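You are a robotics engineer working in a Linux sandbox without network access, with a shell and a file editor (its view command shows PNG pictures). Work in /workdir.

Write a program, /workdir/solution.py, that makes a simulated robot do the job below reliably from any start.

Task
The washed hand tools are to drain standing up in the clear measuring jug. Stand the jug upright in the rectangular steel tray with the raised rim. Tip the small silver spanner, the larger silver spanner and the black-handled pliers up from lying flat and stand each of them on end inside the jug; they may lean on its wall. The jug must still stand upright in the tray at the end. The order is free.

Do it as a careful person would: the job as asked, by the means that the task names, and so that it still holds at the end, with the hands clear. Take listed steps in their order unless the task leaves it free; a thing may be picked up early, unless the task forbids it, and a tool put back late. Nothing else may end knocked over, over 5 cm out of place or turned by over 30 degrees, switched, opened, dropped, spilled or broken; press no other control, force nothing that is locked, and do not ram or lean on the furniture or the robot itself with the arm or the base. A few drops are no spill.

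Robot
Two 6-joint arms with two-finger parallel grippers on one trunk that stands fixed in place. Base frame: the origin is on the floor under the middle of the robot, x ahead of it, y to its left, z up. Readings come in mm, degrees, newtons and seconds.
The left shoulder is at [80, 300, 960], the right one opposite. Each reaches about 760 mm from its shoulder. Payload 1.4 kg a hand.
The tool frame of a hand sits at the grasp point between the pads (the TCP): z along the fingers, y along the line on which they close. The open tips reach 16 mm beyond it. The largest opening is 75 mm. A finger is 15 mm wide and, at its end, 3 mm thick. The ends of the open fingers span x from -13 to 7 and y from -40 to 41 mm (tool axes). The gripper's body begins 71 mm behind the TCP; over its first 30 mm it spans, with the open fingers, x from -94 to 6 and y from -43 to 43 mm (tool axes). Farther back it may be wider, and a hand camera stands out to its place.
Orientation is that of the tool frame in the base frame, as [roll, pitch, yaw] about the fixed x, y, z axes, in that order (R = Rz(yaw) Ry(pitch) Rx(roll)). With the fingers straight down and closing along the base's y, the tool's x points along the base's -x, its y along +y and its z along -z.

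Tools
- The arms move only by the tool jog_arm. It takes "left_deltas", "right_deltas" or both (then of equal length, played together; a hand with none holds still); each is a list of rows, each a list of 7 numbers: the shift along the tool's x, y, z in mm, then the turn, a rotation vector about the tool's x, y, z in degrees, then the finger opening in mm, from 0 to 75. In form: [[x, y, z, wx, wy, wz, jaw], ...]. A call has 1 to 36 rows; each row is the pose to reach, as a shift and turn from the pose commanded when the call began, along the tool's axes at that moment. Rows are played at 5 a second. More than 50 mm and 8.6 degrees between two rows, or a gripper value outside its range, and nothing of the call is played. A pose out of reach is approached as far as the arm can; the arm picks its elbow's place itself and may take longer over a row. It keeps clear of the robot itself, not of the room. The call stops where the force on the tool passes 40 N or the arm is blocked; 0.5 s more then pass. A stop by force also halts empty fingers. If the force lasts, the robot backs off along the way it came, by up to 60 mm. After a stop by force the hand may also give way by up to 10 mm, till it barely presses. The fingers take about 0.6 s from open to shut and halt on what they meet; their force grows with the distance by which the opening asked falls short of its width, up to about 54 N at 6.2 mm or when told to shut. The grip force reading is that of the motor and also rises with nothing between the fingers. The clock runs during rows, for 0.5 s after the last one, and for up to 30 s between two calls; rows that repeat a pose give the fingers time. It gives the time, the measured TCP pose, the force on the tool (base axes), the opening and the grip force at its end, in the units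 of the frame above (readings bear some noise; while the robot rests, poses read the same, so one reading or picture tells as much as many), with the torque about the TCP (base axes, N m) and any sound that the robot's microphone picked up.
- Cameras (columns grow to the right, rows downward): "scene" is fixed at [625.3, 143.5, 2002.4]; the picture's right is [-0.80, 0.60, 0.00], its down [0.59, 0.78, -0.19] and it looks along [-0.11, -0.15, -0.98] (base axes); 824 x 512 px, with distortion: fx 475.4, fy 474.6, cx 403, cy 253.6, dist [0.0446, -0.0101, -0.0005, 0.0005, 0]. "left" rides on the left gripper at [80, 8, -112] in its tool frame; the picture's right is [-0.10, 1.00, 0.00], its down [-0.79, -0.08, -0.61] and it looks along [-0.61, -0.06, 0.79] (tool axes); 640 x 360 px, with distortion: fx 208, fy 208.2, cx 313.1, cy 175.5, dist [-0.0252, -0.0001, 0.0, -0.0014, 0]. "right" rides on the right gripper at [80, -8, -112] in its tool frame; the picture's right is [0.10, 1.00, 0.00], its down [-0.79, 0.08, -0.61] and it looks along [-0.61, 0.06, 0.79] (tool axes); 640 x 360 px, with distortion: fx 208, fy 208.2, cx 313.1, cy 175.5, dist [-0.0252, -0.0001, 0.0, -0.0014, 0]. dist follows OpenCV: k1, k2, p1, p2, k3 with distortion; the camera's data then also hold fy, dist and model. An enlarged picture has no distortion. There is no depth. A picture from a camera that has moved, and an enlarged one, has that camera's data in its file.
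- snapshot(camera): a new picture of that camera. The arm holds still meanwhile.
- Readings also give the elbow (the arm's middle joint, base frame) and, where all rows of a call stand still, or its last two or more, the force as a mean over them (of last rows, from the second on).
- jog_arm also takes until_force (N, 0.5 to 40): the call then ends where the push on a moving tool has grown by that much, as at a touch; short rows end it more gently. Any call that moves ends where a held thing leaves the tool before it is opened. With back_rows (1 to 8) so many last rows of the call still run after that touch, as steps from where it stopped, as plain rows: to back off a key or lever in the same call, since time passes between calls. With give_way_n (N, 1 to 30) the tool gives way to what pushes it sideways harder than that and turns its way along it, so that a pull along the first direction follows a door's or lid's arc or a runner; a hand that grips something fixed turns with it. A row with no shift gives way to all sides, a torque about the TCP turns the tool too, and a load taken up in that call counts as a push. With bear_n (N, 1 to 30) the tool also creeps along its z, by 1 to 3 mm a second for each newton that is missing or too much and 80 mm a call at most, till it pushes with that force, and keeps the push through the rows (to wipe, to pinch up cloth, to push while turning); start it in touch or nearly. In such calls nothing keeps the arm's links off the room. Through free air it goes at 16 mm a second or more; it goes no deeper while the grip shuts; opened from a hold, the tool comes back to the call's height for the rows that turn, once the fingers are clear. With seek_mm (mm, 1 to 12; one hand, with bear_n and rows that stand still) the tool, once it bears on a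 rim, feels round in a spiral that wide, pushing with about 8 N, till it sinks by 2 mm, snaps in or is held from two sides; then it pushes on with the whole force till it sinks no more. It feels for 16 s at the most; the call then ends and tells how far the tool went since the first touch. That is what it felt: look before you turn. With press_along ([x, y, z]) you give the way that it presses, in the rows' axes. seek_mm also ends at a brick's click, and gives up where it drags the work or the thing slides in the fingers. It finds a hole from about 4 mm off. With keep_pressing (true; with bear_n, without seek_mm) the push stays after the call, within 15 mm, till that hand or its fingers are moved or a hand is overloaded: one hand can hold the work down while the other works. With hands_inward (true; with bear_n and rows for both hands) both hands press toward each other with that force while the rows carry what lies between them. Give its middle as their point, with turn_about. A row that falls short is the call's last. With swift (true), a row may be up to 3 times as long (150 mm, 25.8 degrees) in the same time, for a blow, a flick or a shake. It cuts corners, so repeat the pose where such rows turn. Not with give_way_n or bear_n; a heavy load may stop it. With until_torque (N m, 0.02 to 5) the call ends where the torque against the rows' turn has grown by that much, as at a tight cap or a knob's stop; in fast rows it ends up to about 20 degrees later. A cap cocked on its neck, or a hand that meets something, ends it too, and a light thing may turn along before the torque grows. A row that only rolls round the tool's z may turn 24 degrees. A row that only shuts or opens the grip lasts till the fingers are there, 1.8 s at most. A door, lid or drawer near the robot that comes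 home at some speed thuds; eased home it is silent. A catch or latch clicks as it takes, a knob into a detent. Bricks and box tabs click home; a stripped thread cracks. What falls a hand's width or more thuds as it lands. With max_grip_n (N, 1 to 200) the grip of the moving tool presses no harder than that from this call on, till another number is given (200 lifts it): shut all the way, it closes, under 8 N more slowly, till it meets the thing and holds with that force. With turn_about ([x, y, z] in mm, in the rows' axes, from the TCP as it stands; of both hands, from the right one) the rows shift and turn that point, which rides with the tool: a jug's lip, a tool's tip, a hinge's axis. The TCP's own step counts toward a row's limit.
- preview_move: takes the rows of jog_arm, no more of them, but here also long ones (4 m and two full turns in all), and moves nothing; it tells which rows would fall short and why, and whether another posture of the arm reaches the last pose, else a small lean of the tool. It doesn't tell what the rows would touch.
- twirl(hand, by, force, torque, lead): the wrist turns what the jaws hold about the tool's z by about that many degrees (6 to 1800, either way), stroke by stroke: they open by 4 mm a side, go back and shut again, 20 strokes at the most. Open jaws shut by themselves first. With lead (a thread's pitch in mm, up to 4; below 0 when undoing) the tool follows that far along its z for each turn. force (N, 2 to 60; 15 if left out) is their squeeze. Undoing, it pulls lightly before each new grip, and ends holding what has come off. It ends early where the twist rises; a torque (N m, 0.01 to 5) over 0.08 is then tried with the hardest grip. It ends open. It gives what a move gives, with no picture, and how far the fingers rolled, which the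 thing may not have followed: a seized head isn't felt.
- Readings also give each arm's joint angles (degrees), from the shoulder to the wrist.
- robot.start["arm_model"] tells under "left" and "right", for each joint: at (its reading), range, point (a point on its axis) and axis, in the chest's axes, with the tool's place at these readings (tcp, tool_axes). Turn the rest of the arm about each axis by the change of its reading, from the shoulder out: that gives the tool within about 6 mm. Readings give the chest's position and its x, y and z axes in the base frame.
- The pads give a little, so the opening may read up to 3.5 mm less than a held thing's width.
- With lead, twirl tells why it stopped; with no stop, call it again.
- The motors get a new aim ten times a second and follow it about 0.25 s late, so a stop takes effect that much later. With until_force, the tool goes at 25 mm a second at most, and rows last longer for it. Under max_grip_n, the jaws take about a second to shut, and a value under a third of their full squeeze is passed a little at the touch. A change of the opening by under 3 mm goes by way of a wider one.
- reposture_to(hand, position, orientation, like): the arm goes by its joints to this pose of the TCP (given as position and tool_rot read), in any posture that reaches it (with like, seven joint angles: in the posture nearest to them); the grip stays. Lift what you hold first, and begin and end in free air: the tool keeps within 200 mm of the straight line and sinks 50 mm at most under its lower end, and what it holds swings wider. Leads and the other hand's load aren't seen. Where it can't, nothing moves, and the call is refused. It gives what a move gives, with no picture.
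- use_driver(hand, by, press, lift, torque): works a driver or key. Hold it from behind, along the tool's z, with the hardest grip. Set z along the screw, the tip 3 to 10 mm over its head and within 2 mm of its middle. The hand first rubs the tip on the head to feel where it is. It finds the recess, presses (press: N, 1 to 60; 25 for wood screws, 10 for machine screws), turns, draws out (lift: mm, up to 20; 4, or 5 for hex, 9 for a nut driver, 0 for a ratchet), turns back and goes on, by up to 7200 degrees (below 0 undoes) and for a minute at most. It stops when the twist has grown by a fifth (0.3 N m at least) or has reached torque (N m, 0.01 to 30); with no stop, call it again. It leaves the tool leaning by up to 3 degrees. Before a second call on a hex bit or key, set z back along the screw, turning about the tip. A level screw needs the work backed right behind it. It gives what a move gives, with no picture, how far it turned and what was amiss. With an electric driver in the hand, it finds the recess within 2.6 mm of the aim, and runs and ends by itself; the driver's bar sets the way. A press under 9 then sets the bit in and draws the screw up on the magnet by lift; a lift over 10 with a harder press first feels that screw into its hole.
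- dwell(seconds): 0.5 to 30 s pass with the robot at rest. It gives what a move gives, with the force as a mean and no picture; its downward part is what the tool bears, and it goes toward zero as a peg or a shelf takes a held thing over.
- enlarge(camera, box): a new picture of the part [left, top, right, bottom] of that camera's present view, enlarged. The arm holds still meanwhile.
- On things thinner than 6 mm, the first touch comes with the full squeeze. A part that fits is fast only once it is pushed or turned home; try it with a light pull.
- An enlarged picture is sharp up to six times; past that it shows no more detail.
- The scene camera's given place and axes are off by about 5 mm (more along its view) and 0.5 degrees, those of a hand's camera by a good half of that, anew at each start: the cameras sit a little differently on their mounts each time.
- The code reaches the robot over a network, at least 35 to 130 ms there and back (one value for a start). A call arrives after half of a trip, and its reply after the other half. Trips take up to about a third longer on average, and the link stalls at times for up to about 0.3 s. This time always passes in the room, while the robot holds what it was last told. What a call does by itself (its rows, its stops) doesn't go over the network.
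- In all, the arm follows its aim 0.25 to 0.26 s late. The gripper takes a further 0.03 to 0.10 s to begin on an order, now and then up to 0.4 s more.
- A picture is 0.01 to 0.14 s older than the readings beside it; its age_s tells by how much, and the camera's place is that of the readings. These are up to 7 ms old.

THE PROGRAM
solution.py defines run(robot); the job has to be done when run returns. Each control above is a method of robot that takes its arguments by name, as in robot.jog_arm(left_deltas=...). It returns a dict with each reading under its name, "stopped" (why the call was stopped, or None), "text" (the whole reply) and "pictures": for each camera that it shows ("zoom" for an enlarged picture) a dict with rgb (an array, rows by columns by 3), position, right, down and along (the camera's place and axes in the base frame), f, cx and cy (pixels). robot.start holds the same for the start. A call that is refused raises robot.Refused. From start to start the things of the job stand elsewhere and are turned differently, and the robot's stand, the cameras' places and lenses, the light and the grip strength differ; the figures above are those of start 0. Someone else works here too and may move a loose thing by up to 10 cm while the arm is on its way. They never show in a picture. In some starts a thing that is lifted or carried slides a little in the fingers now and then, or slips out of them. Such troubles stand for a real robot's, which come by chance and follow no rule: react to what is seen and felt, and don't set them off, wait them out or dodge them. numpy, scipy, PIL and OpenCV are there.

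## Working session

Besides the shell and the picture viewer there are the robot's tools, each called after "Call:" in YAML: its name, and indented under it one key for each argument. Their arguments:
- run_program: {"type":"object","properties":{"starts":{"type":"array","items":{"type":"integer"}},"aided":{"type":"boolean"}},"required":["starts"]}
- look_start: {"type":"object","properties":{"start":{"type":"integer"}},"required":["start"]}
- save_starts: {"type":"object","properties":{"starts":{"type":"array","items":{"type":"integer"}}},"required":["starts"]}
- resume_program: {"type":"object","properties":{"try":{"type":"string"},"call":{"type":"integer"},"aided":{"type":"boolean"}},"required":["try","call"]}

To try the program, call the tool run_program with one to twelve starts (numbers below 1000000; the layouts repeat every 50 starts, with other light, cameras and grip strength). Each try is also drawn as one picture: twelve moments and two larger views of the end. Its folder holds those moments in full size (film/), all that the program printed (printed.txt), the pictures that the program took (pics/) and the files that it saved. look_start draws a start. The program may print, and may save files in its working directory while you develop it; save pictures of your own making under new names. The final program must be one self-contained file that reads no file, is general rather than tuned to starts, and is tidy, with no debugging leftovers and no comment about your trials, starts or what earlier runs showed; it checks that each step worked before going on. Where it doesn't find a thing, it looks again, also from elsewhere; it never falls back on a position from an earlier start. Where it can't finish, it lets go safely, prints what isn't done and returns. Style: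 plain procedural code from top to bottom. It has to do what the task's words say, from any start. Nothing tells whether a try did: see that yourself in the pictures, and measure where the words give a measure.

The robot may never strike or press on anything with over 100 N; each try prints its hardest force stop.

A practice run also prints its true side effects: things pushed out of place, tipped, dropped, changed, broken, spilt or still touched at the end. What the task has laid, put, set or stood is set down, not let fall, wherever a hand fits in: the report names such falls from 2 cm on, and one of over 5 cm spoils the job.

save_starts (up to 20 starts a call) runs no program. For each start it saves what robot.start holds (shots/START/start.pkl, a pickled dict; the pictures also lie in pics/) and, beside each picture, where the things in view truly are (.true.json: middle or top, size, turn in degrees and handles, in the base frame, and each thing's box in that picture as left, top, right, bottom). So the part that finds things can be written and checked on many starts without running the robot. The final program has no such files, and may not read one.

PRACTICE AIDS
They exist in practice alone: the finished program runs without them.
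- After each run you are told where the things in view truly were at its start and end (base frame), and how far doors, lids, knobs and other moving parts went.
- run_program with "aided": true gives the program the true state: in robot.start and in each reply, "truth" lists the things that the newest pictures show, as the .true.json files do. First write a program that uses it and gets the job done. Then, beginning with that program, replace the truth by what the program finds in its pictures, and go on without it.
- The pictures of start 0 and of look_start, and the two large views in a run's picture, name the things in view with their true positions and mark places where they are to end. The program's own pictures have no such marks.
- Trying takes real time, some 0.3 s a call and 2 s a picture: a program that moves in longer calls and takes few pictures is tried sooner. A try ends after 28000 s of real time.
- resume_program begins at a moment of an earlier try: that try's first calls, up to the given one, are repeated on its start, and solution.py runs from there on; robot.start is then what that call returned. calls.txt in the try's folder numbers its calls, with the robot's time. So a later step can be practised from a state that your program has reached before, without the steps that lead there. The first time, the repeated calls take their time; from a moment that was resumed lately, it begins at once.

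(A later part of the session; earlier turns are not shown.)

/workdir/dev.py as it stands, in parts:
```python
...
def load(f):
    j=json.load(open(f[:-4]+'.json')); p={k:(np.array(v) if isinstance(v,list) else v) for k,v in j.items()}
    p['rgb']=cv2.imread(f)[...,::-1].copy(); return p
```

View /workdir/pics/seq.png

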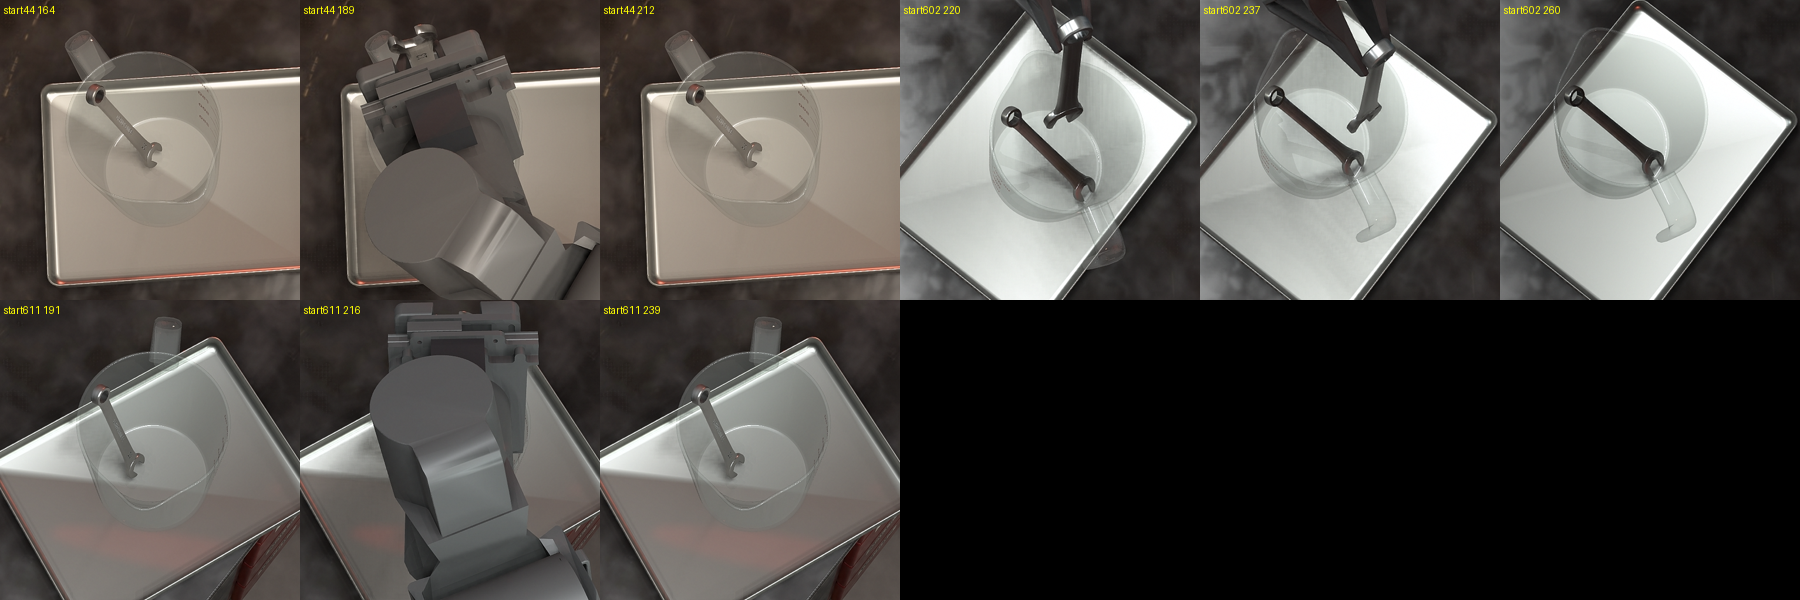

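Call:
run_program:
  starts: [612,613,614,615,616,617,618,619,620,621,622,623]

```text
start 612: the program ran to its end; ended at 586 s after 388 calls; force stops 0; side effects: none; picture: runs/064_start612/film.png
truly, at the start (base frame, mm): measuring jug middle [520.0, -276.0, 972.0], turned -21.0 degrees; drying tray top [560.0, 101.0, 901.0], turned -101.0 degrees; spanner middle [421.0, 448.0, 903.0], turned 142.0 degrees; oil jug top [506.0, -271.0, 904.0], turned -21.0 degrees; spanner middle [602.0, 322.0, 904.0], turned 23.0 degrees; circlip pliers middle [616.0, 485.0, 905.0], turned -90.0 degrees; steel tongs middle [516.0, -586.0, 908.0], turned -90.0 degrees; drying tray middle [560.0, 101.0, 909.0], turned -101.0 degrees; spanners drawer middle [560.0, -250.0, 740.0], slid to 0.0 (shut 0.0, open 400.0); pliers handle middle [586.0, 503.0, 906.0], turned to -0.0 degrees (shut 0.0, open 14.0); bearings drawer middle [560.0, -250.0, 624.0], slid to 0.0 (shut 0.0, open 400.0); steel parts dish middle [730.0, -430.0, 921.0], turned -90.0 degrees; neutral switch middle [739.0, 204.0, 910.0], turned -135.0 degrees
truly, at the end (base frame, mm): measuring jug middle [590.0, 93.0, 976.0], turned -38.0 degrees; drying tray top [560.0, 101.0, 901.0], turned -101.0 degrees; spanner middle [611.0, 96.0, 976.0], turned 1.0 degrees; spanner middle [588.0, 78.0, 989.0], turned 120.0 degrees; circlip pliers middle [582.0, 93.0, 987.0], turned -177.0 degrees; steel tongs middle [516.0, -586.0, 908.0], turned -90.0 degrees
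truly, parts that move: spanners drawer slides from 0 (shut) to 400 (open) mm: 0 at the start, 0 to 0 on the way, 0 at the end; pliers handle turns from 0 (shut) to 14 (open) degrees: -0 at the start, -0 to 5.3 on the way, 0 at the end; bearings drawer slides from 0 (shut) to 400 (open) mm: 0 at the start, 0 to 0 on the way, 0 at the end; bolted input shaft turns from 0 (shut) to 360 (open) degrees: 0 at the start, 0 to 0 on the way, 0 at the end; heater dial turns from 0 (shut) to 90 (open) degrees: 0 at the start, 0 to 0 on the way, 0 at the end; bolt shank slides from 0 (shut) to 63 (open) mm: 0 at the start, 0 to 0 on the way, 0 at the end; inner mounting bolt turns from 0 (shut) to 14283 (open) degrees: 0 at the start, 0 to 0 on the way, 0 at the end; gauge lifter slides from 0 (shut) to 20 (open) mm: -0 at the start, -0 to -0 on the way, -0 at the end
Looking again: the jug is no longer where it was seen.
The jug stands in the tray with all three tools in it.

start 613: the program ran to its end; ended at 466 s after 312 calls; force stops 0; side effects: none; picture: runs/064_start613/film.png
truly, at the start (base frame, mm): measuring jug middle [572.0, -261.0, 972.0], turned 80.0 degrees; drying tray top [508.0, 61.0, 901.0], turned -44.0 degrees; spanner middle [430.0, 292.0, 903.0], turned -171.0 degrees; oil jug top [569.0, -275.0, 904.0], turned 80.0 degrees; spanner middle [448.0, 423.0, 904.0], turned 118.0 degrees; circlip pliers middle [634.0, 324.0, 905.0], turned 59.0 degrees; spanners drawer middle [560.0, -300.0, 740.0], slid to 0.0 (shut 0.0, open 400.0); drying tray middle [508.0, 61.0, 909.0], turned -44.0 degrees; pliers handle middle [650.0, 293.0, 906.0], turned to -0.0 degrees (shut 0.0, open 14.0); bearings drawer middle [560.0, -300.0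, 624.0], slid to 0.0 (shut 0.0, open 400.0); steel tongs middle [516.0, -636.0, 908.0], turned -90.0 degrees
truly, at the end (base frame, mm): measuring jug middle [515.0, 66.0, 976.0], turned 65.0 degrees; drying tray top [508.0, 61.0, 901.0], turned -44.0 degrees; spanner middle [542.0, 64.0, 977.0], turned 28.0 degrees; oil jug top [509.0, 52.0, 908.0], turned 65.0 degrees; spanner middle [496.0, 13.0, 990.0], turned 67.0 degrees; circlip pliers middle [514.0, 48.0, 986.0], turned -176.0 degrees; steel tongs middle [516.0, -636.0, 908.0], turned -90.0 degrees; inspection cover middle [500.0, 760.0, 904.0], turned -90.0 degrees
truly, parts that move: spanners drawer slides from 0 (shut) to 400 (open) mm: 0 at the start, 0 to 0 on the way, 0 at the end; pliers handle turns from 0 (shut) to 14 (open) degrees: -0 at the start, -0 to -0 on the way, -0 at the end; bearings drawer slides from 0 (shut) to 400 (open) mm: 0 at the start, 0 to 0 on the way, 0 at the end; bolted input shaft turns from 0 (shut) to 360 (open) degrees: 0 at the start, 0 to 0 on the way, 0 at the end; bolt shank slides from 0 (shut) to 42 (open) mm: 0 at the start, 0 to 0 on the way, 0 at the end; outer mounting bolt turns from 0 (shut) to 9474 (open) degrees: 0 at the start, 0 to 0 on the way, 0 at the end; inner mounting bolt turns from 0 (shut) to 14283 (open) degrees: 0 at the start, 0 to 0 on the way, 0 at the end; bolt shank slides from 0 (shut) to 63 (open) mm: 0 at the start, 0 to 0 on the way, 0 at the end
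Looking again: the fingers missed the jug's wall.
The jug stands in the tray with all three tools in it.

start 614: the program ran to its end; ended at 477 s after 329 calls; force stops 0; side effects: none; picture: runs/064_start614/film.png
truly, at the start (base frame, mm): measuring jug middle [497.0, -353.0, 972.0], turned -34.0 degrees; drying tray top [471.0, 28.0, 901.0], turned -11.0 degrees; spanner middle [430.0, 352.0, 903.0], turned -160.0 degrees; oil jug top [485.0, -345.0, 904.0], turned -34.0 degrees; spanner middle [537.0, 257.0, 904.0], turned -87.0 degrees; circlip pliers middle [606.0, 307.0, 905.0], turned 96.0 degrees; drying tray middle [471.0, 28.0, 909.0], turned -11.0 degrees; spanners drawer middle [560.0, -400.0, 740.0], slid to 0.0 (shut 0.0, open 400.0); pliers handle middle [638.0, 292.0, 906.0], turned to -0.0 degrees (shut 0.0, open 14.0); steel tongs middle [516.0, -736.0, 908.0], turned -90.0 degrees; bearings drawer middle [560.0, -400.0, 624.0], slid to 0.0 (shut 0.0, open 400.0); inspection cover middle [500.0, 660.0, 904.0], turned -90.0 degrees
truly, at the end (base frame, mm): measuring jug middle [484.0, 13.0, 976.0], turned -37.0 degrees; drying tray top [471.0, 28.0, 901.0], turned -11.0 degrees; spanner middle [503.0, 34.0, 977.0], turned 5.0 degrees; oil jug top [472.0, 22.0, 908.0], turned -37.0 degrees; spanner middle [467.0, -15.0, 992.0], turned 74.0 degrees; circlip pliers middle [497.0, 6.0, 996.0], turned -158.0 degrees
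truly, parts that move: spanners drawer slides from 0 (shut) to 400 (open) mm: 0 at the start, 0 to 0 on the way, 0 at the end; pliers handle turns from 0 (shut) to 14 (open) degrees: -0 at the start, -0 to 4.3 on the way, -0 at the end; bearings drawer slides from 0 (shut) to 400 (open) mm: 0 at the start, 0 to 0 on the way, 0 at the end; bolted input shaft turns from 0 (shut) to 360 (open) degrees: 0 at the start, 0 to 0 on the way, 0 at the end; inner mounting bolt turns from 0 (shut) to 14283 (open) degrees: 0 at the start, 0 to 0 on the way, 0 at the end; gauge lifter slides from 0 (shut) to 20 (open) mm: -0 at the start, -0 to -0 on the way, -0 at the end; hosed input shaft turns from 0 (shut) to 360 (open) degrees: -0 at the start, -0 to -0 on the way, -0 at the end
The jug stands in the tray with all three tools in it.

start 615: the program ran to its end; ended at 431 s after 293 calls; force stops 0; side effects: none; picture: runs/064_start615/film.png
truly, at the start (base frame, mm): measuring jug middle [459.0, -362.0, 972.0], turned 132.0 degrees; drying tray top [493.0, 4.0, 901.0], turned -138.0 degrees; spanner middle [442.0, 462.0, 903.0], turned 86.0 degrees; oil jug top [469.0, -373.0, 904.0], turned 132.0 degrees; spanner middle [463.0, 234.0, 904.0], turned 12.0 degrees; circlip pliers middle [600.0, 350.0, 905.0], turned -90.0 degrees; pliers handle middle [570.0, 369.0, 906.0], turned to -0.0 degrees (shut 0.0, open 14.0); steel tongs middle [516.0, -636.0, 908.0], turned -90.0 degrees; spanners drawer middle [560.0, -300.0, 740.0], slid to 0.0 (shut 0.0, open 400.0); drying tray middle [493.0, 4.0, 909.0], turned -138.0 degrees; bearings drawer middle [560.0, -300.0, 624.0], slid to 0.0 (shut 0.0, open 400.0)
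truly, at the end (base frame, mm): measuring jug middle [499.0, -7.0, 976.0], turned -111.0 degrees; spanner middle [538.0, 12.0, 976.0], turned 178.0 degrees; oil jug top [504.0, 7.0, 908.0], turned -111.0 degrees; spanner middle [498.0, -31.0, 992.0], turned 80.0 degrees; circlip pliers middle [507.0, 0.0, 986.0], turned 166.0 degrees; steel tongs middle [516.0, -636.0, 908.0], turned -90.0 degrees; inspection cover middle [500.0, 760.0, 904.0], turned -90.0 degrees
truly, parts that move: pliers handle turns from 0 (shut) to 14 (open) degrees: -0 at the start, -0 to -0 on the way, -0 at the end; spanners drawer slides from 0 (shut) to 400 (open) mm: 0 at the start, 0 to 0 on the way, 0 at the end; bearings drawer slides from 0 (shut) to 400 (open) mm: 0 at the start, 0 to 0 on the way, 0 at the end; bolted input shaft turns from 0 (shut) to 360 (open) degrees: 0 at the start, 0 to 0 on the way, 0 at the end; inner mounting bolt turns from 0 (shut) to 14283 (open) degrees: 0 at the start, 0 to 0 on the way, 0 at the end; bolt shank slides from 0 (shut) to 63 (open) mm: 0 at the start, 0 to 0 on the way, 0 at the end
The jug stands in the tray with all three tools in it.

start 616: the program ran to its end; ended at 1447 s after 798 calls; force stops 0; side effects: none; picture: runs/064_start616/film.png
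truly, at the start (base frame, mm): measuring jug middle [559.0, -272.0, 972.0], turned 176.0 degrees; drying tray top [480.0, 45.0, 901.0], turned -153.0 degrees; spanner middle [384.0, 437.0, 903.0], turned 84.0 degrees; oil jug top [574.0, -273.0, 904.0], turned 176.0 degrees; spanner middle [470.0, 373.0, 904.0], turned -84.0 degrees; circlip pliers middle [561.0, 455.0, 905.0], turned -95.0 degrees; steel tongs middle [466.0, -636.0, 908.0], turned -90.0 degrees; pliers handle middle [533.0, 476.0, 906.0], turned to -0.0 degrees (shut 0.0, open 14.0); drying tray middle [480.0, 45.0, 909.0], turned -153.0 degrees; neutral switch middle [689.0, 154.0, 910.0], turned -135.0 degrees; spanners drawer middle [510.0, -300.0, 740.0], slid to 0.0 (shut 0.0, open 400.0); pump drive gear middle [711.0, 204.0, 907.0], turned -96.0 degrees; pump ring gear middle [716.0, 204.0, 907.0], turned -95.0 degrees; breather middle [692.0, 133.0, 907.0], turned 37.0 degrees; washer middle [690.0, 112.0, 901.0], turned -90.0 degrees
truly, at the end (base frame, mm): measuring jug middle [475.0, 58.0, 976.0], turned -117.0 degrees; spanner middle [485.0, 70.0, 961.0], turned 138.0 degrees; oil jug top [481.0, 71.0, 908.0], turned -117.0 degrees; spanner middle [483.0, 67.0, 983.0], turned -22.0 degrees; circlip pliers middle [534.0, 475.0, 905.0], turned -74.0 degrees; steel tongs middle [466.0, -636.0, 908.0], turned -90.0 degrees; pliers handle middle [500.0, 484.0, 906.0], turned to -0.0 degrees (shut 0.0, open 14.0); inspection cover middle [450.0, 760.0, 904.0], turned -90.0 degrees
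truly, parts that move: pliers handle turns from 0 (shut) to 14 (open) degrees: -0 at the start, -0 to 10 on the way, -0 at the end; spanners drawer slides from 0 (shut) to 400 (open) mm: 0 at the start, 0 to 0 on the way, 0 at the end; bolted input shaft turns from 0 (shut) to 360 (open) degrees: 0 at the start, 0 to 0 on the way, 0 at the end; bolt shank slides from 0 (shut) to 63 (open) mm: 0 at the start, 0 to 0 on the way, 0 at the end; inner mounting bolt turns from 0 (shut) to 14283 (open) degrees: 0 at the start, 0 to 0 on the way, 0 at the end; heater dial turns from 0 (shut) to 90 (open) degrees: 0 at the start, 0 to 0 on the way, 0 at the end; hosed input shaft turns from 0 (shut) to 360 (open) degrees: -0 at the start, -0 to -0 on the way, -0 at the end; gauge lifter slides from 0 (shut) to 20 (open) mm: -0 at the start, -0 to -0 on the way, -0 at the end
Looking again: the jug is no longer where it was seen.
Looking again: the fingers missed the jug's wall.
Looking again: the fingers missed the jug's wall.
Looking again: the fingers missed the jug's wall.
Looking again: the fingers missed the jug's wall.
Looking again: the fingers missed the jug's wall.
Looking again: the fingers missed the jug's wall.
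Looking again: the fingers missed the jug's wall.
Looking again: the fingers missed the jug's wall.
Looking again: the fingers missed the jug's wall.
Looking again: the fingers missed the jug's wall.
Looking again: the fingers missed the jug's wall.
Looking again: the fingers missed the jug's wall.
Looking again: the fingers missed the jug's wall.
Looking again: the fingers missed the jug's wall.
Looking again: the fingers missed the jug's wall.
Looking again: the fingers missed the jug's wall.
Looking again: the fingers missed the jug's wall.
Looking again: the fingers missed the jug's wall.
Looking again: the fingers missed the jug's wall.
Looking again: the fingers missed the jug's wall.
Looking again: the fingers missed the jug's wall.
Looking again: the fingers missed the jug's wall.
Looking again: the fingers missed the jug's wall.
Looking again: the fingers missed the jug's wall.
Looking again: the fingers missed the jug's wall.
Looking again: the fingers missed the jug's wall.
Looking again: the fingers missed the jug's wall.
Looking again: the fingers missed the jug's wall.
Looking again: the fingers missed the jug's wall.
Looking again: the fingers missed the jug's wall.
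Looking again: the fingers missed the jug's wall.
Looking again: the fingers missed the jug's wall.
Looking again: the fingers missed the jug's wall.
Looking again: the fingers missed the jug's wall.
Looking again: the fingers missed the jug's wall.
Looking again: the fingers missed the jug's wall.
Looking again: the fingers missed the jug's wall.
Looking again: the fingers missed the jug's wall.
Looking again: the fingers missed the jug's wall.
Not done: standing the jug in the tray.
Not done: standing the pliers in the jug.

start 617: the program ran to its end; ended at 573 s after 430 calls; force stops 0; side effects: none; picture: runs/064_start617/film.png
truly, at the start (base frame, mm): measuring jug middle [603.0, -394.0, 972.0], turned 174.0 degrees; drying tray top [535.0, -64.0, 901.0], turned 123.0 degrees; spanner middle [435.0, 221.0, 903.0], turned 66.0 degrees; oil jug top [618.0, -396.0, 904.0], turned 174.0 degrees; spanner middle [518.0, 302.0, 904.0], turned -92.0 degrees; circlip pliers middle [600.0, 250.0, 905.0], turned -90.0 degrees; pliers handle middle [570.0, 269.0, 906.0], turned to -0.0 degrees (shut 0.0, open 14.0); spanners drawer middle [560.0, -400.0, 740.0], slid to 0.0 (shut 0.0, open 400.0); drying tray middle [535.0, -64.0, 909.0], turned 123.0 degrees; bearings drawer middle [560.0, -400.0, 624.0], slid to 0.0 (shut 0.0, open 400.0); inspection cover middle [500.0, 660.0, 904.0], turned -90.0 degrees
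truly, at the end (base frame, mm): measuring jug middle [534.0, -76.0, 976.0], turned -119.0 degrees; drying tray top [535.0, -64.0, 901.0], turned 123.0 degrees; spanner middle [563.0, -82.0, 975.0], turned 144.0 degrees; oil jug top [541.0, -64.0, 908.0], turned -119.0 degrees; spanner middle [564.0, -98.0, 994.0], turned -72.0 degrees; circlip pliers middle [530.0, -77.0, 988.0], turned 138.0 degrees; inspection cover middle [500.0, 660.0, 904.0], turned -90.0 degrees
truly, parts that move: pliers handle turns from 0 (shut) to 14 (open) degrees: -0 at the start, -0 to 0.1 on the way, -0 at the end; spanners drawer slides from 0 (shut) to 400 (open) mm: 0 at the start, 0 to 0 on the way, 0 at the end; bearings drawer slides from 0 (shut) to 400 (open) mm: 0 at the start, 0 to 0 on the way, 0 at the end; bolted input shaft turns from 0 (shut) to 360 (open) degrees: 0 at the start, 0 to 0 on the way, 0 at the end; bolt shank slides from 0 (shut) to 42 (open) mm: 0 at the start, 0 to 0 on the way, 0 at the end; outer mounting bolt turns from 0 (shut) to 9474 (open) degrees: 0 at the start, 0 to 0 on the way, 0 at the end; bolt shank slides from 0 (shut) to 63 (open) mm: 0 at the start, 0 to 0 on the way, 0 at the end; hosed input shaft turns from 0 (shut) to 360 (open) degrees: -0 at the start, -0 to -0 on the way, -0 at the end
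Looking again: the small spanner did not show under the hand.
Looking again: the remaining tools are not seen or are out of reach.
The jug stands in the tray with all three tools in it.

start 618: the program ran to its end; ended at 559 s after 371 calls; force stops 0; side effects: none; picture: runs/064_start618/film.png
truly, at the start (base frame, mm): measuring jug middle [526.0, -238.0, 972.0], turned 58.0 degrees; drying tray top [494.0, 28.0, 901.0], turned 160.0 degrees; spanner middle [406.0, 431.0, 903.0], turned -69.0 degrees; oil jug top [518.0, -250.0, 904.0], turned 58.0 degrees; spanner middle [537.0, 328.0, 904.0], turned -87.0 degrees; circlip pliers middle [620.0, 380.0, 905.0], turned 97.0 degrees; spanners drawer middle [560.0, -300.0, 740.0], slid to 0.0 (shut 0.0, open 400.0); drying tray middle [494.0, 28.0, 909.0], turned 160.0 degrees; pliers handle middle [652.0, 365.0, 906.0], turned to -0.0 degrees (shut 0.0, open 14.0); bearings drawer middle [560.0, -300.0, 624.0], slid to 0.0 (shut 0.0, open 400.0); steel tongs middle [516.0, -636.0, 908.0], turned -90.0 degrees
truly, at the end (base frame, mm): measuring jug middle [508.0, 37.0, 976.0], turned 38.0 degrees; drying tray top [494.0, 28.0, 901.0], turned 160.0 degrees; spanner middle [523.0, 32.0, 974.0], turned 6.0 degrees; oil jug top [497.0, 28.0, 908.0], turned 38.0 degrees; spanner middle [490.0, -9.0, 993.0], turned -93.0 degrees; circlip pliers middle [498.0, 22.0, 986.0], turned 155.0 degrees; steel tongs middle [516.0, -636.0, 908.0], turned -90.0 degrees; inspection cover middle [500.0, 760.0, 904.0], turned -90.0 degrees
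truly, parts that move: spanners drawer slides from 0 (shut) to 400 (open) mm: 0 at the start, 0 to 0 on the way, 0 at the end; pliers handle turns from 0 (shut) to 14 (open) degrees: -0 at the start, -0 to 2 on the way, -0 at the end; bearings drawer slides from 0 (shut) to 400 (open) mm: 0 at the start, 0 to 0 on the way, 0 at the end; bolted input shaft turns from 0 (shut) to 360 (open) degrees: 0 at the start, 0 to 0 on the way, 0 at the end; inner mounting bolt turns from 0 (shut) to 14283 (open) degrees: 0 at the start, 0 to 0 on the way, 0 at the end; bolt shank slides from 0 (shut) to 63 (open) mm: 0 at the start, 0 to 0 on the way, 0 at the end; hosed input shaft turns from 0 (shut) to 360 (open) degrees: -0 at the start, -0 to -0 on the way, -0 at the end
Looking again: the jug is no longer where it was seen.
Looking again: the small spanner slipped out of the fingers.
The jug stands in the tray with all three tools in it.

start 619: the program ran to its end; ended at 557 s after 386 calls; force stops 0; side effects: none; picture: runs/064_start619/film.png
truly, at the start (base frame, mm): measuring jug middle [591.0, -380.0, 972.0], turned -30.0 degrees; drying tray top [587.0, -60.0, 901.0], turned -31.0 degrees; spanner middle [498.0, 332.0, 903.0], turned 79.0 degrees; oil jug top [578.0, -373.0, 904.0], turned -30.0 degrees; spanner middle [597.0, 254.0, 904.0], turned 54.0 degrees; circlip pliers middle [726.0, 241.0, 905.0], turned 78.0 degrees; pliers handle middle [752.0, 217.0, 906.0], turned to -0.0 degrees (shut 0.0, open 14.0); drying tray middle [587.0, -60.0, 909.0], turned -31.0 degrees; spanners drawer middle [660.0, -400.0, 740.0], slid to 0.0 (shut 0.0, open 400.0); inspection cover middle [600.0, 660.0, 904.0], turned -90.0 degrees
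truly, at the end (base frame, mm): measuring jug middle [581.0, -62.0, 976.0], turned -29.0 degrees; drying tray top [587.0, -60.0, 901.0], turned -31.0 degrees; spanner middle [590.0, -75.0, 975.0], turned 128.0 degrees; oil jug top [568.0, -55.0, 908.0], turned -29.0 degrees; spanner middle [562.0, 54.0, 921.0], turned 30.0 degrees; circlip pliers middle [567.0, -68.0, 987.0], turned 165.0 degrees
truly, parts that move: pliers handle turns from 0 (shut) to 14 (open) degrees: -0 at the start, -0 to 11 on the way, -0 at the end; spanners drawer slides from 0 (shut) to 400 (open) mm: 0 at the start, 0 to 0 on the way, 0 at the end; bolted input shaft turns from 0 (shut) to 360 (open) degrees: 0 at the start, 0 to 0 on the way, 0 at the end; bearings drawer slides from 0 (shut) to 400 (open) mm: 0 at the start, 0 to 0 on the way, 0 at the end
Looking again: the large spanner slipped out of the fingers.
Looking again: the pliers found no room in the jug.
Looking again: the remaining tools are not seen or are out of reach.
Looking again: the remaining tools are not seen or are out of reach.
Not done: standing the large spanner in the jug.

start 620: the program ran to its end; ended at 381 s after 262 calls; force stops 0; side effects: none; picture: runs/064_start620/film.png
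truly, at the start (base frame, mm): measuring jug middle [579.0, -238.0, 972.0], turned 13.0 degrees; drying tray top [421.0, 113.0, 901.0], turned 97.0 degrees; spanner middle [389.0, 473.0, 903.0], turned -55.0 degrees; oil jug top [565.0, -241.0, 904.0], turned 13.0 degrees; spanner middle [487.0, 469.0, 904.0], turned -100.0 degrees; circlip pliers middle [569.0, 373.0, 905.0], turned 90.0 degrees; drying tray middle [421.0, 113.0, 909.0], turned 97.0 degrees; steel tongs middle [466.0, -586.0, 908.0], turned -90.0 degrees; pliers handle middle [599.0, 355.0, 906.0], turned to -0.0 degrees (shut 0.0, open 14.0); neutral switch middle [689.0, 204.0, 910.0], turned -135.0 degrees; heater dial middle [555.0, -718.0, 936.0], turned to 0.0 degrees (shut 0.0, open 90.0); breather middle [692.0, 183.0, 907.0], turned 37.0 degrees; pump drive gear middle [711.0, 254.0, 907.0], turned -96.0 degrees; washer middle [690.0, 162.0, 901.0], turned -90.0 degrees; pump ring gear middle [716.0, 254.0, 907.0], turned -95.0 degrees; spanners drawer middle [510.0, -250.0, 740.0], slid to 0.0 (shut 0.0, open 400.0)
truly, at the end (base frame, mm): measuring jug middle [443.0, 114.0, 976.0], turned 11.0 degrees; drying tray top [421.0, 113.0, 901.0], turned 97.0 degrees; spanner middle [460.0, 119.0, 976.0], turned -165.0 degrees; spanner middle [438.0, 116.0, 982.0], turned -32.0 degrees; circlip pliers middle [433.0, 101.0, 991.0], turned -143.0 degrees; steel tongs middle [466.0, -586.0, 908.0], turned -90.0 degrees; inspection cover middle [450.0, 810.0, 904.0], turned -90.0 degrees
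truly, parts that move: pliers handle turns from 0 (shut) to 14 (open) degrees: -0 at the start, -0 to 3.2 on the way, 3.2 at the end; heater dial turns from 0 (shut) to 90 (open) degrees: 0 at the start, 0 to 0 on the way, 0 at the end; spanners drawer slides from 0 (shut) to 400 (open) mm: 0 at the start, 0 to 0 on the way, 0 at the end; bolted input shaft turns from 0 (shut) to 360 (open) degrees: 0 at the start, 0 to 0 on the way, 0 at the end; bolt shank slides from 0 (shut) to 42 (open) mm: 0 at the start, 0 to 0 on the way, 0 at the end; outer mounting bolt turns from 0 (shut) to 9474 (open) degrees: 0 at the start, 0 to 0 on the way, 0 at the end; bolt shank slides from 0 (shut) to 63 (open) mm: 0 at the start, 0 to 0 on the way, 0 at the end; bearings drawer slides from 0 (shut) to 400 (open) mm: 0 at the start, 0 to 0 on the way, 0 at the end
The jug stands in the tray with all three tools in it.

start 621: the program ran to its end; ended at 531 s after 356 calls; force stops 0; side effects: none; picture: runs/064_start621/film.png
truly, at the start (base frame, mm): measuring jug middle [608.0, -296.0, 972.0], turned 121.0 degrees; drying tray top [540.0, -48.0, 901.0], turned -87.0 degrees; spanner middle [431.0, 195.0, 903.0], turned 51.0 degrees; oil jug top [615.0, -309.0, 904.0], turned 121.0 degrees; spanner middle [585.0, 179.0, 904.0], turned 171.0 degrees; circlip pliers middle [623.0, 329.0, 905.0], turned 108.0 degrees; spanners drawer middle [560.0, -400.0, 740.0], slid to 0.0 (shut 0.0, open 400.0); drying tray middle [540.0, -48.0, 909.0], turned -87.0 degrees; pliers handle middle [657.0, 321.0, 906.0], turned to -0.0 degrees (shut 0.0, open 14.0); bearings drawer middle [560.0, -400.0, 624.0], slid to 0.0 (shut 0.0, open 400.0); inspection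 cover middle [500.0, 660.0, 904.0], turned -90.0 degrees
truly, at the end (base frame, mm): measuring jug middle [549.0, -46.0, 976.0], turned -170.0 degrees; drying tray top [540.0, -48.0, 901.0], turned -87.0 degrees; spanner middle [596.0, -60.0, 977.0], turned 146.0 degrees; oil jug top [563.0, -44.0, 908.0], turned -170.0 degrees; spanner middle [575.0, -60.0, 988.0], turned -62.0 degrees; circlip pliers middle [561.0, -48.0, 988.0], turned 143.0 degrees; inspection cover middle [500.0, 660.0, 904.0], turned -90.0 degrees
truly, parts that move: spanners drawer slides from 0 (shut) to 400 (open) mm: 0 at the start, 0 to 0 on the way, 0 at the end; pliers handle turns from 0 (shut) to 14 (open) degrees: -0 at the start, -0 to 0.5 on the way, -0 at the end; bearings drawer slides from 0 (shut) to 400 (open) mm: 0 at the start, 0 to 0 on the way, 0 at the end; bolted input shaft turns from 0 (shut) to 360 (open) degrees: 0 at the start, 0 to 0 on the way, 0 at the end; bolt shank slides from 0 (shut) to 42 (open) mm: 0 at the start, 0 to 0 on the way, 0 at the end; outer mounting bolt turns from 0 (shut) to 9474 (open) degrees: 0 at the start, 0 to 0 on the way, 0 at the end; bolt shank slides from 0 (shut) to 63 (open) mm: 0 at the start, 0 to 0 on the way, 0 at the end; inner mounting bolt turns from 0 (shut) to 14283 (open) degrees: 0 at the start, 0 to 0 on the way, 0 at the end
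Looking again: the large spanner slipped out of the fingers.
Looking again: the pliers slipped out of the fingers.
Looking again: the pliers slipped out of the fingers.
The jug stands in the tray with all three tools in it.

start 622: the program ran to its end; ended at 488 s after 339 calls; force stops 0; side effects: none; picture: runs/064_start622/film.png
truly, at the start (base frame, mm): measuring jug middle [510.0, -332.0, 972.0], turned 43.0 degrees; drying tray top [546.0, 16.0, 901.0], turned 11.0 degrees; spanner middle [458.0, 495.0, 903.0], turned 45.0 degrees; oil jug top [499.0, -342.0, 904.0], turned 43.0 degrees; spanner middle [516.0, 321.0, 904.0], turned -100.0 degrees; circlip pliers middle [600.0, 350.0, 905.0], turned -90.0 degrees; pliers handle middle [570.0, 369.0, 906.0], turned to -0.0 degrees (shut 0.0, open 14.0); steel tongs middle [516.0, -636.0, 908.0], turned -90.0 degrees; spanners drawer middle [560.0, -300.0, 740.0], slid to 0.0 (shut 0.0, open 400.0); drying tray middle [546.0, 16.0, 909.0], turned 11.0 degrees; bearings drawer middle [560.0, -300.0, 624.0], slid to 0.0 (shut 0.0, open 400.0); steel parts dish middle [730.0, -480.0, 921.0], turned -90.0 degrees
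truly, at the end (base frame, mm): measuring jug middle [548.0, 10.0, 976.0], turned 34.0 degrees; spanner middle [566.0, -16.0, 977.0], turned 154.0 degrees; oil jug top [536.0, 2.0, 908.0], turned 34.0 degrees; spanner middle [529.0, -14.0, 984.0], turned -50.0 degrees; circlip pliers middle [549.0, -7.0, 990.0], turned 168.0 degrees; steel tongs middle [516.0, -636.0, 908.0], turned -90.0 degrees; inspection cover middle [500.0, 760.0, 904.0], turned -90.0 degrees
truly, parts that move: pliers handle turns from 0 (shut) to 14 (open) degrees: -0 at the start, -0 to 2.7 on the way, 0 at the end; spanners drawer slides from 0 (shut) to 400 (open) mm: 0 at the start, 0 to 0 on the way, 0 at the end; bearings drawer slides from 0 (shut) to 400 (open) mm: 0 at the start, 0 to 0 on the way, 0 at the end; bolted input shaft turns from 0 (shut) to 360 (open) degrees: 0 at the start, 0 to 0 on the way, 0 at the end; inner mounting bolt turns from 0 (shut) to 14283 (open) degrees: 0 at the start, 0 to 0 on the way, 0 at the end; bolt shank slides from 0 (shut) to 63 (open) mm: 0 at the start, 0 to 0 on the way, 0 at the end
Looking again: the fingers missed the small spanner.
The jug stands in the tray with all three tools in it.

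start 623: the program ran to its end; ended at 396 s after 263 calls; force stops 0; side effects: none; picture: runs/064_start623/film.png
truly, at the start (base frame, mm): measuring jug middle [505.0, -320.0, 972.0], turned 117.0 degrees; drying tray top [505.0, -5.0, 901.0], turned 1.0 degrees; spanner middle [466.0, 493.0, 903.0], turned -95.0 degrees; oil jug top [512.0, -333.0, 904.0], turned 117.0 degrees; spanner middle [530.0, 350.0, 904.0], turned -90.0 degrees; circlip pliers middle [600.0, 350.0, 905.0], turned -90.0 degrees; pliers handle middle [570.0, 369.0, 906.0], turned to -0.0 degrees (shut 0.0, open 14.0); steel tongs middle [516.0, -636.0, 908.0], turned -90.0 degrees; spanners drawer middle [560.0, -300.0, 740.0], slid to 0.0 (shut 0.0, open 400.0); drying tray middle [505.0, -5.0, 909.0], turned 1.0 degrees; bearings drawer middle [560.0, -300.0, 624.0], slid to 0.0 (shut 0.0, open 400.0); steel parts dish middle [730.0, -480.0, 921.0], turned -90.0 degrees
truly, at the end (base frame, mm): measuring jug middle [501.0, -20.0, 976.0], turned -104.0 degrees; drying tray top [505.0, -5.0, 901.0], turned 1.0 degrees; spanner middle [538.0, -15.0, 976.0], turned 8.0 degrees; oil jug top [505.0, -5.0, 908.0], turned -104.0 degrees; spanner middle [516.0, -25.0, 988.0], turned -78.0 degrees; circlip pliers middle [507.0, -20.0, 989.0], turned -173.0 degrees; steel tongs middle [516.0, -636.0, 908.0], turned -90.0 degrees
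truly, parts that move: pliers handle turns from 0 (shut) to 14 (open) degrees: -0 at the start, -0 to 6.2 on the way, 6.2 at the end; spanners drawer slides from 0 (shut) to 400 (open) mm: 0 at the start, 0 to 0 on the way, 0 at the end; bearings drawer slides from 0 (shut) to 400 (open) mm: 0 at the start, 0 to 0 on the way, 0 at the end; bolted input shaft turns from 0 (shut) to 360 (open) degrees: 0 at the start, 0 to 0 on the way, 0 at the end; bolt shank slides from 0 (shut) to 42 (open) mm: 0 at the start, 0 to 0 on the way, 0 at the end; outer mounting bolt turns from 0 (shut) to 9474 (open) degrees: 0 at the start, 0 to 0 on the way, 0 at the end; heater dial turns from 0 (shut) to 90 (open) degrees: 0 at the start, 0 to 0 on the way, 0 at the end; bolt shank slides from 0 (shut) to 63 (open) mm: 0 at the start, 0 to 0 on the way, 0 at the end
The jug stands in the tray with all three tools in it.
```

```bash
cd /workdir; cat src/p6*; python - <<'E'
import glob,json
print(' '.join(f"{z.split('/')[-1][:-5].replace('_zoom','z')}:{int(json.load(open(z))['f'])}" for z in sorted(glob.glob('runs/064_start616/pics/*.json'))[36:135]))
E
```

```text
# ---------------------------------------------------------------- the jug

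JUG_LIFT, PINCH_OPENING = 44.0, 50.0


def grasp_turn(heading, tilt, roll):
    """Fingers down, tool x toward the heading; then tilted toward the heading and rolled about it."""
    return rot_z(heading) @ rot_x(roll) @ rot_y(-tilt) @ rot_x(180)


def jug_in_tray(world):
    return "jug" in world["things"] and fits_in_tray(world, world["things"]["jug"]["place"])


def reach_to_spare(arm, pose):
    """The slack of the joints from a little under this pose to a little over it."""
    return min(slack(arm, shifted(pose, height * UP)) for height in (-15, 20))


def pinch_pose(angle, way, tilt):
    """The hand in the jug's frame: a finger on each side of the wall, as deep as its curve suits the flat fingers."""
    taper, slope = (JUG_RIM - JUG_BASE) / JUG_HEIGHT, np.tan(np.radians(tilt))
    R = grasp_turn(90 * way, -tilt, way * np.degrees(np.arctan(taper)))
    depth = np.clip(50 / slope, 21, 36)
    ahead = (depth * slope - 11.5 * np.cos(np.radians(tilt))) / 2
    corner = np.array([JUG_RIM - 2 - taper * depth, -way * ahead, JUG_HEIGHT - depth])
    return chain((np.zeros(3), rot_z(angle)), (corner - R @ [6.5, 0, 16], R))


def pinches(world, arm):
    """The ways to pinch the jug's wall, as (merit, pinch); steep fingers are the better ones."""
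    jug = on_bench(world["things"]["jug"]["place"])
    found = []
    for angle in (*range(40, 131, 10), *range(-40, -131, -10)):
        for way in (1, -1):
            for tilt in (34, 44, 54, 61, 67, 72):
                pinch = pinch_pose(angle, way, tilt)
                pose = chain(jug, pinch)
                spare = min(10, reach_to_spare(arm, pose))
                if spare > 2:
                    spare = min(spare, clearance(world, apply(pose, PALM), all_but()) - 5,
                                clearance(world, apply(pose, CAMERA), all_but()) - 14,
                                clearance(world, apply(pose, hand_points(PINCH_OPENING)), TOOLS))
                if spare > 2:
                    found.append((spare - 0.25 * max(tilt - 44, 0) - 0.1 * max(abs(abs(angle) - 85) - 25, 0), pinch))
    return found


def settings(world, arm, pinch, yaw):
    """The places in the tray for the jug held so, as (merit, place): central and handy for the tools' arm."""
    tray = on_bench(world["things"]["tray"]["place"])
    tools_side = sum(thing["place"][1] for name, thing in world["things"].items() if name in TOOLS)
    shoulder = arm_base("left" if tools_side >= 0 else "right")
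    own_shoulder, found = arm_base(arm["hand"]), []
    for toward, shift in ((shoulder, 0), (shoulder, 25), (shoulder, 60), (own_shoulder, 20), (own_shoulder, 40)):
        middle = apply(tray, np.clip(shift * unit(toward - tray[0]) @ tray[1], [-42, -14, 0], [42, 14, 0]))
        merit = -0.1 * np.linalg.norm(middle - tray[0]) - 0.2 * max(np.linalg.norm(middle - shoulder) - 625, 0)
        for twist in range(-130, 131, 10):
            place = np.r_[middle[:2], yaw + twist]
            spare = reach_to_spare(arm, chain(on_bench(place), pinch))
            if spare > 2 and middle[0] > min(world["edge"] + 55, tray[0][0] - 1):
                handle = max(abs(wrap(place[2] - azimuth(middle - shoulder))) - 70, 0)
                found.append((merit + min(spare, 10) - 0.06 * handle - 0.02 * abs(twist), place))
    return found


def carry_poses(start, goal, pinch):
    lifted = [shifted(on_bench(place), JUG_LIFT * UP) for place in (start, goal)]
    count = int(max(np.linalg.norm((goal - start)[:2]) / 18, abs(goal[2] - start[2]) / 5)) + 1
    return [chain(pose, pinch) for pose in [lifted[0], *poses_between(*lifted, count)]]


def plan_jug(world, arm):
    """The best pinch and place in the tray, or None."""
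    start = world["things"]["jug"]["place"]
    plans = [(merit + more, pinch, goal) for merit, pinch in pinches(world, arm)
             for more, goal in settings(world, arm, pinch, start[2])]
    for _, pinch, goal in sorted(plans, key=lambda plan: -plan[0]):
        if all(within_reach(arm, pose, 7) for pose in carry_poses(start, goal, pinch)):
            return pinch, goal
    return None


def carry_jug(robot, world, arm, pinch, goal):
    """Sets the pinched jug down in the tray or else back in its place; gives what went wrong, or None."""
    jug, trouble = world["things"]["jug"], None
    grasped = hand_pose(arm)[0][2]
    move_by(robot, arm, JUG_LIFT * UP, 10)
    if holding(arm):
        move_by(robot, arm, (grasped + JUG_LIFT - hand_pose(arm)[0][2]) * UP, 10)
    lead = aimed_pose(arm)[0][2] - BENCH - pinch[0][2] - JUG_LIFT
    way = [shifted(pose, lead * UP) for pose in carry_poses(jug["place"], goal, pinch)]
    arrived = holding(arm) and follow(robot, arm, way[1:])
    if holding(arm) and not (arrived and still_there(robot, world, arm, "tray")):
        trouble = "the tray is no longer where it was seen" if arrived else "the jug met something"
        passed = np.argmin([np.linalg.norm(pose[0] - aimed_pose(arm)[0]) for pose in way])
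        follow(robot, arm, way[passed::-1])
    if holding(arm):
        move_by(robot, arm, (grasped + 26 - hand_pose(arm)[0][2]) * UP, 6)
        lower_to_touch(robot, arm, grasped - 15, 5)
    if not holding(arm):
        return "the jug slipped out of the fingers"
    jug["place"] = jug["place"] if trouble else goal
    return trouble


def move_jug(robot, world, arm, pinch, goal):
    """Takes the jug by its wall into the tray; gives what went wrong, or None."""
    grasp = chain(on_bench(world["things"]["jug"]["place"]), pinch)
    if not travel(robot, world, arm, shifted(grasp, 75 * UP), BENCH + JUG_HEIGHT, opening=PINCH_OPENING):
        return "the hand did not get to the jug"
    if not still_there(robot, world, arm, "jug"):
        return "the jug is no longer where it was seen"
    if move(robot, arm, grasp, 12) and lag(arm)[2] < 13:
        set_jaws(robot, arm, 0)
    trouble = carry_jug(robot, world, arm, pinch, goal) if holding(arm) else "the fingers missed the jug's wall"
    set_jaws(robot, arm, 30)
    move_by(robot, arm, 75 * UP, 12)
    return trouble


088z:2706 089z:1132 090z:1119 091z:1107 092z:1094 093z:2142 095z:2131 096z:2179 097z:1229 102_right:208 106_left:208 121z:2179 122_right:208 154z:1229 155z:2903 157z:2903 158z:2903 159z:2879 160z:2711 161z:2734 162z:2732 163z:2903 164z:2803 165z:2873 166z:1937 167z:2792 168z:2706 169z:2179 170z:1229 173_right:208 177_left:208 191z:2192 192_right:208 225z:1229 226z:2732 227z:2857 228z:2903 229z:2734 230z:2903 231z:2857 232z:2814 233z:2790 234z:2734 235z:2711 236z:1937 237z:2706 238z:2192 241_left:208 274z:1937 275z:2748 276z:2192 277z:1229 281_right:208 283_left:208 300z:2192 321z:1229 322z:1937 323z:2748 324z:2192 325z:1132 326z:1119 327z:1107 328z:1094 329z:2130 330z:2131 331z:1937 332z:2749 333z:2131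 337z:2131 344z:1937 345z:2749 346z:2131 350z:2130 357z:1937 358z:2749 359z:2130 363z:2142 370z:1937 371z:2749 372z:2142 376z:2142 383z:1937 384z:2749 385z:2142 388z:2130 396z:1937 397z:2749 398z:2130 401z:2130 410z:1937 411z:2749 412z:2130 415z:2130 424z:1937 425z:2749 426z:2130 429z:2134 437z:1939 438z:2749
```

View /workdir/runs/064_start616/film.png

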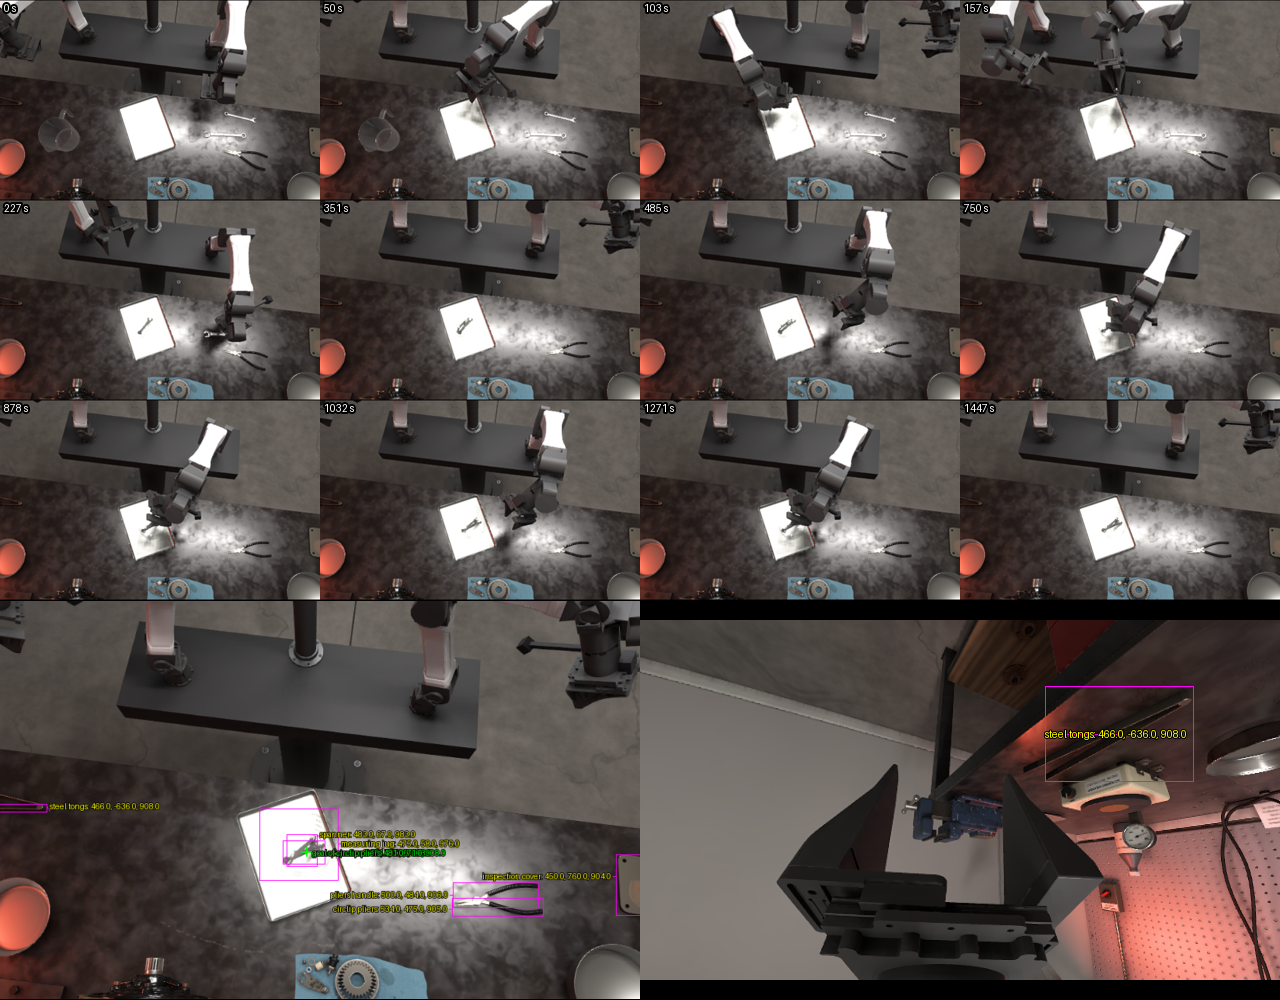

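```bash
cd /workdir && cat > mont.py <<'E'
import sys,glob
from PIL import Image, ImageDraw
run=sys.argv[1]; W=int(sys.argv[2]); cols=int(sys.argv[3]); nums=sys.argv[4:]
ims=[]
for n in nums:
    f=glob.glob(f'runs/{run}/pics/{int(n):03d}_*.png')[0]
    im=Image.open(f).convert('RGB'); im=im.resize((W,int(W*0.62))); ImageDraw.Draw(im).text((4,4),f.split('/')[-1],fill=(255,0,255)); ims.append(im)
H=int(W*0.62)
out=Image.new('RGB',(W*cols,H*((len(ims)+cols-1)//cols)))
for i,im in enumerate(ims): out.paste(im,(W*(i%cols),H*(i//cols)))
out.save('pics/mont.png')
E
ls runs/064_start616/pics | grep png | sed -n 30,42p | tr '\n' ' '; python mont.py 064_start616 480 3 93 96 169 238 300 324 329 333 102
```

```text
052_zoom.png 055_zoom.png 063_zoom.png 084_zoom.png 085_zoom.png 086_zoom.png 087_zoom.png 088_zoom.png 089_zoom.png 090_zoom.png 091_zoom.png 092_zoom.png 093_zoom.png 
```

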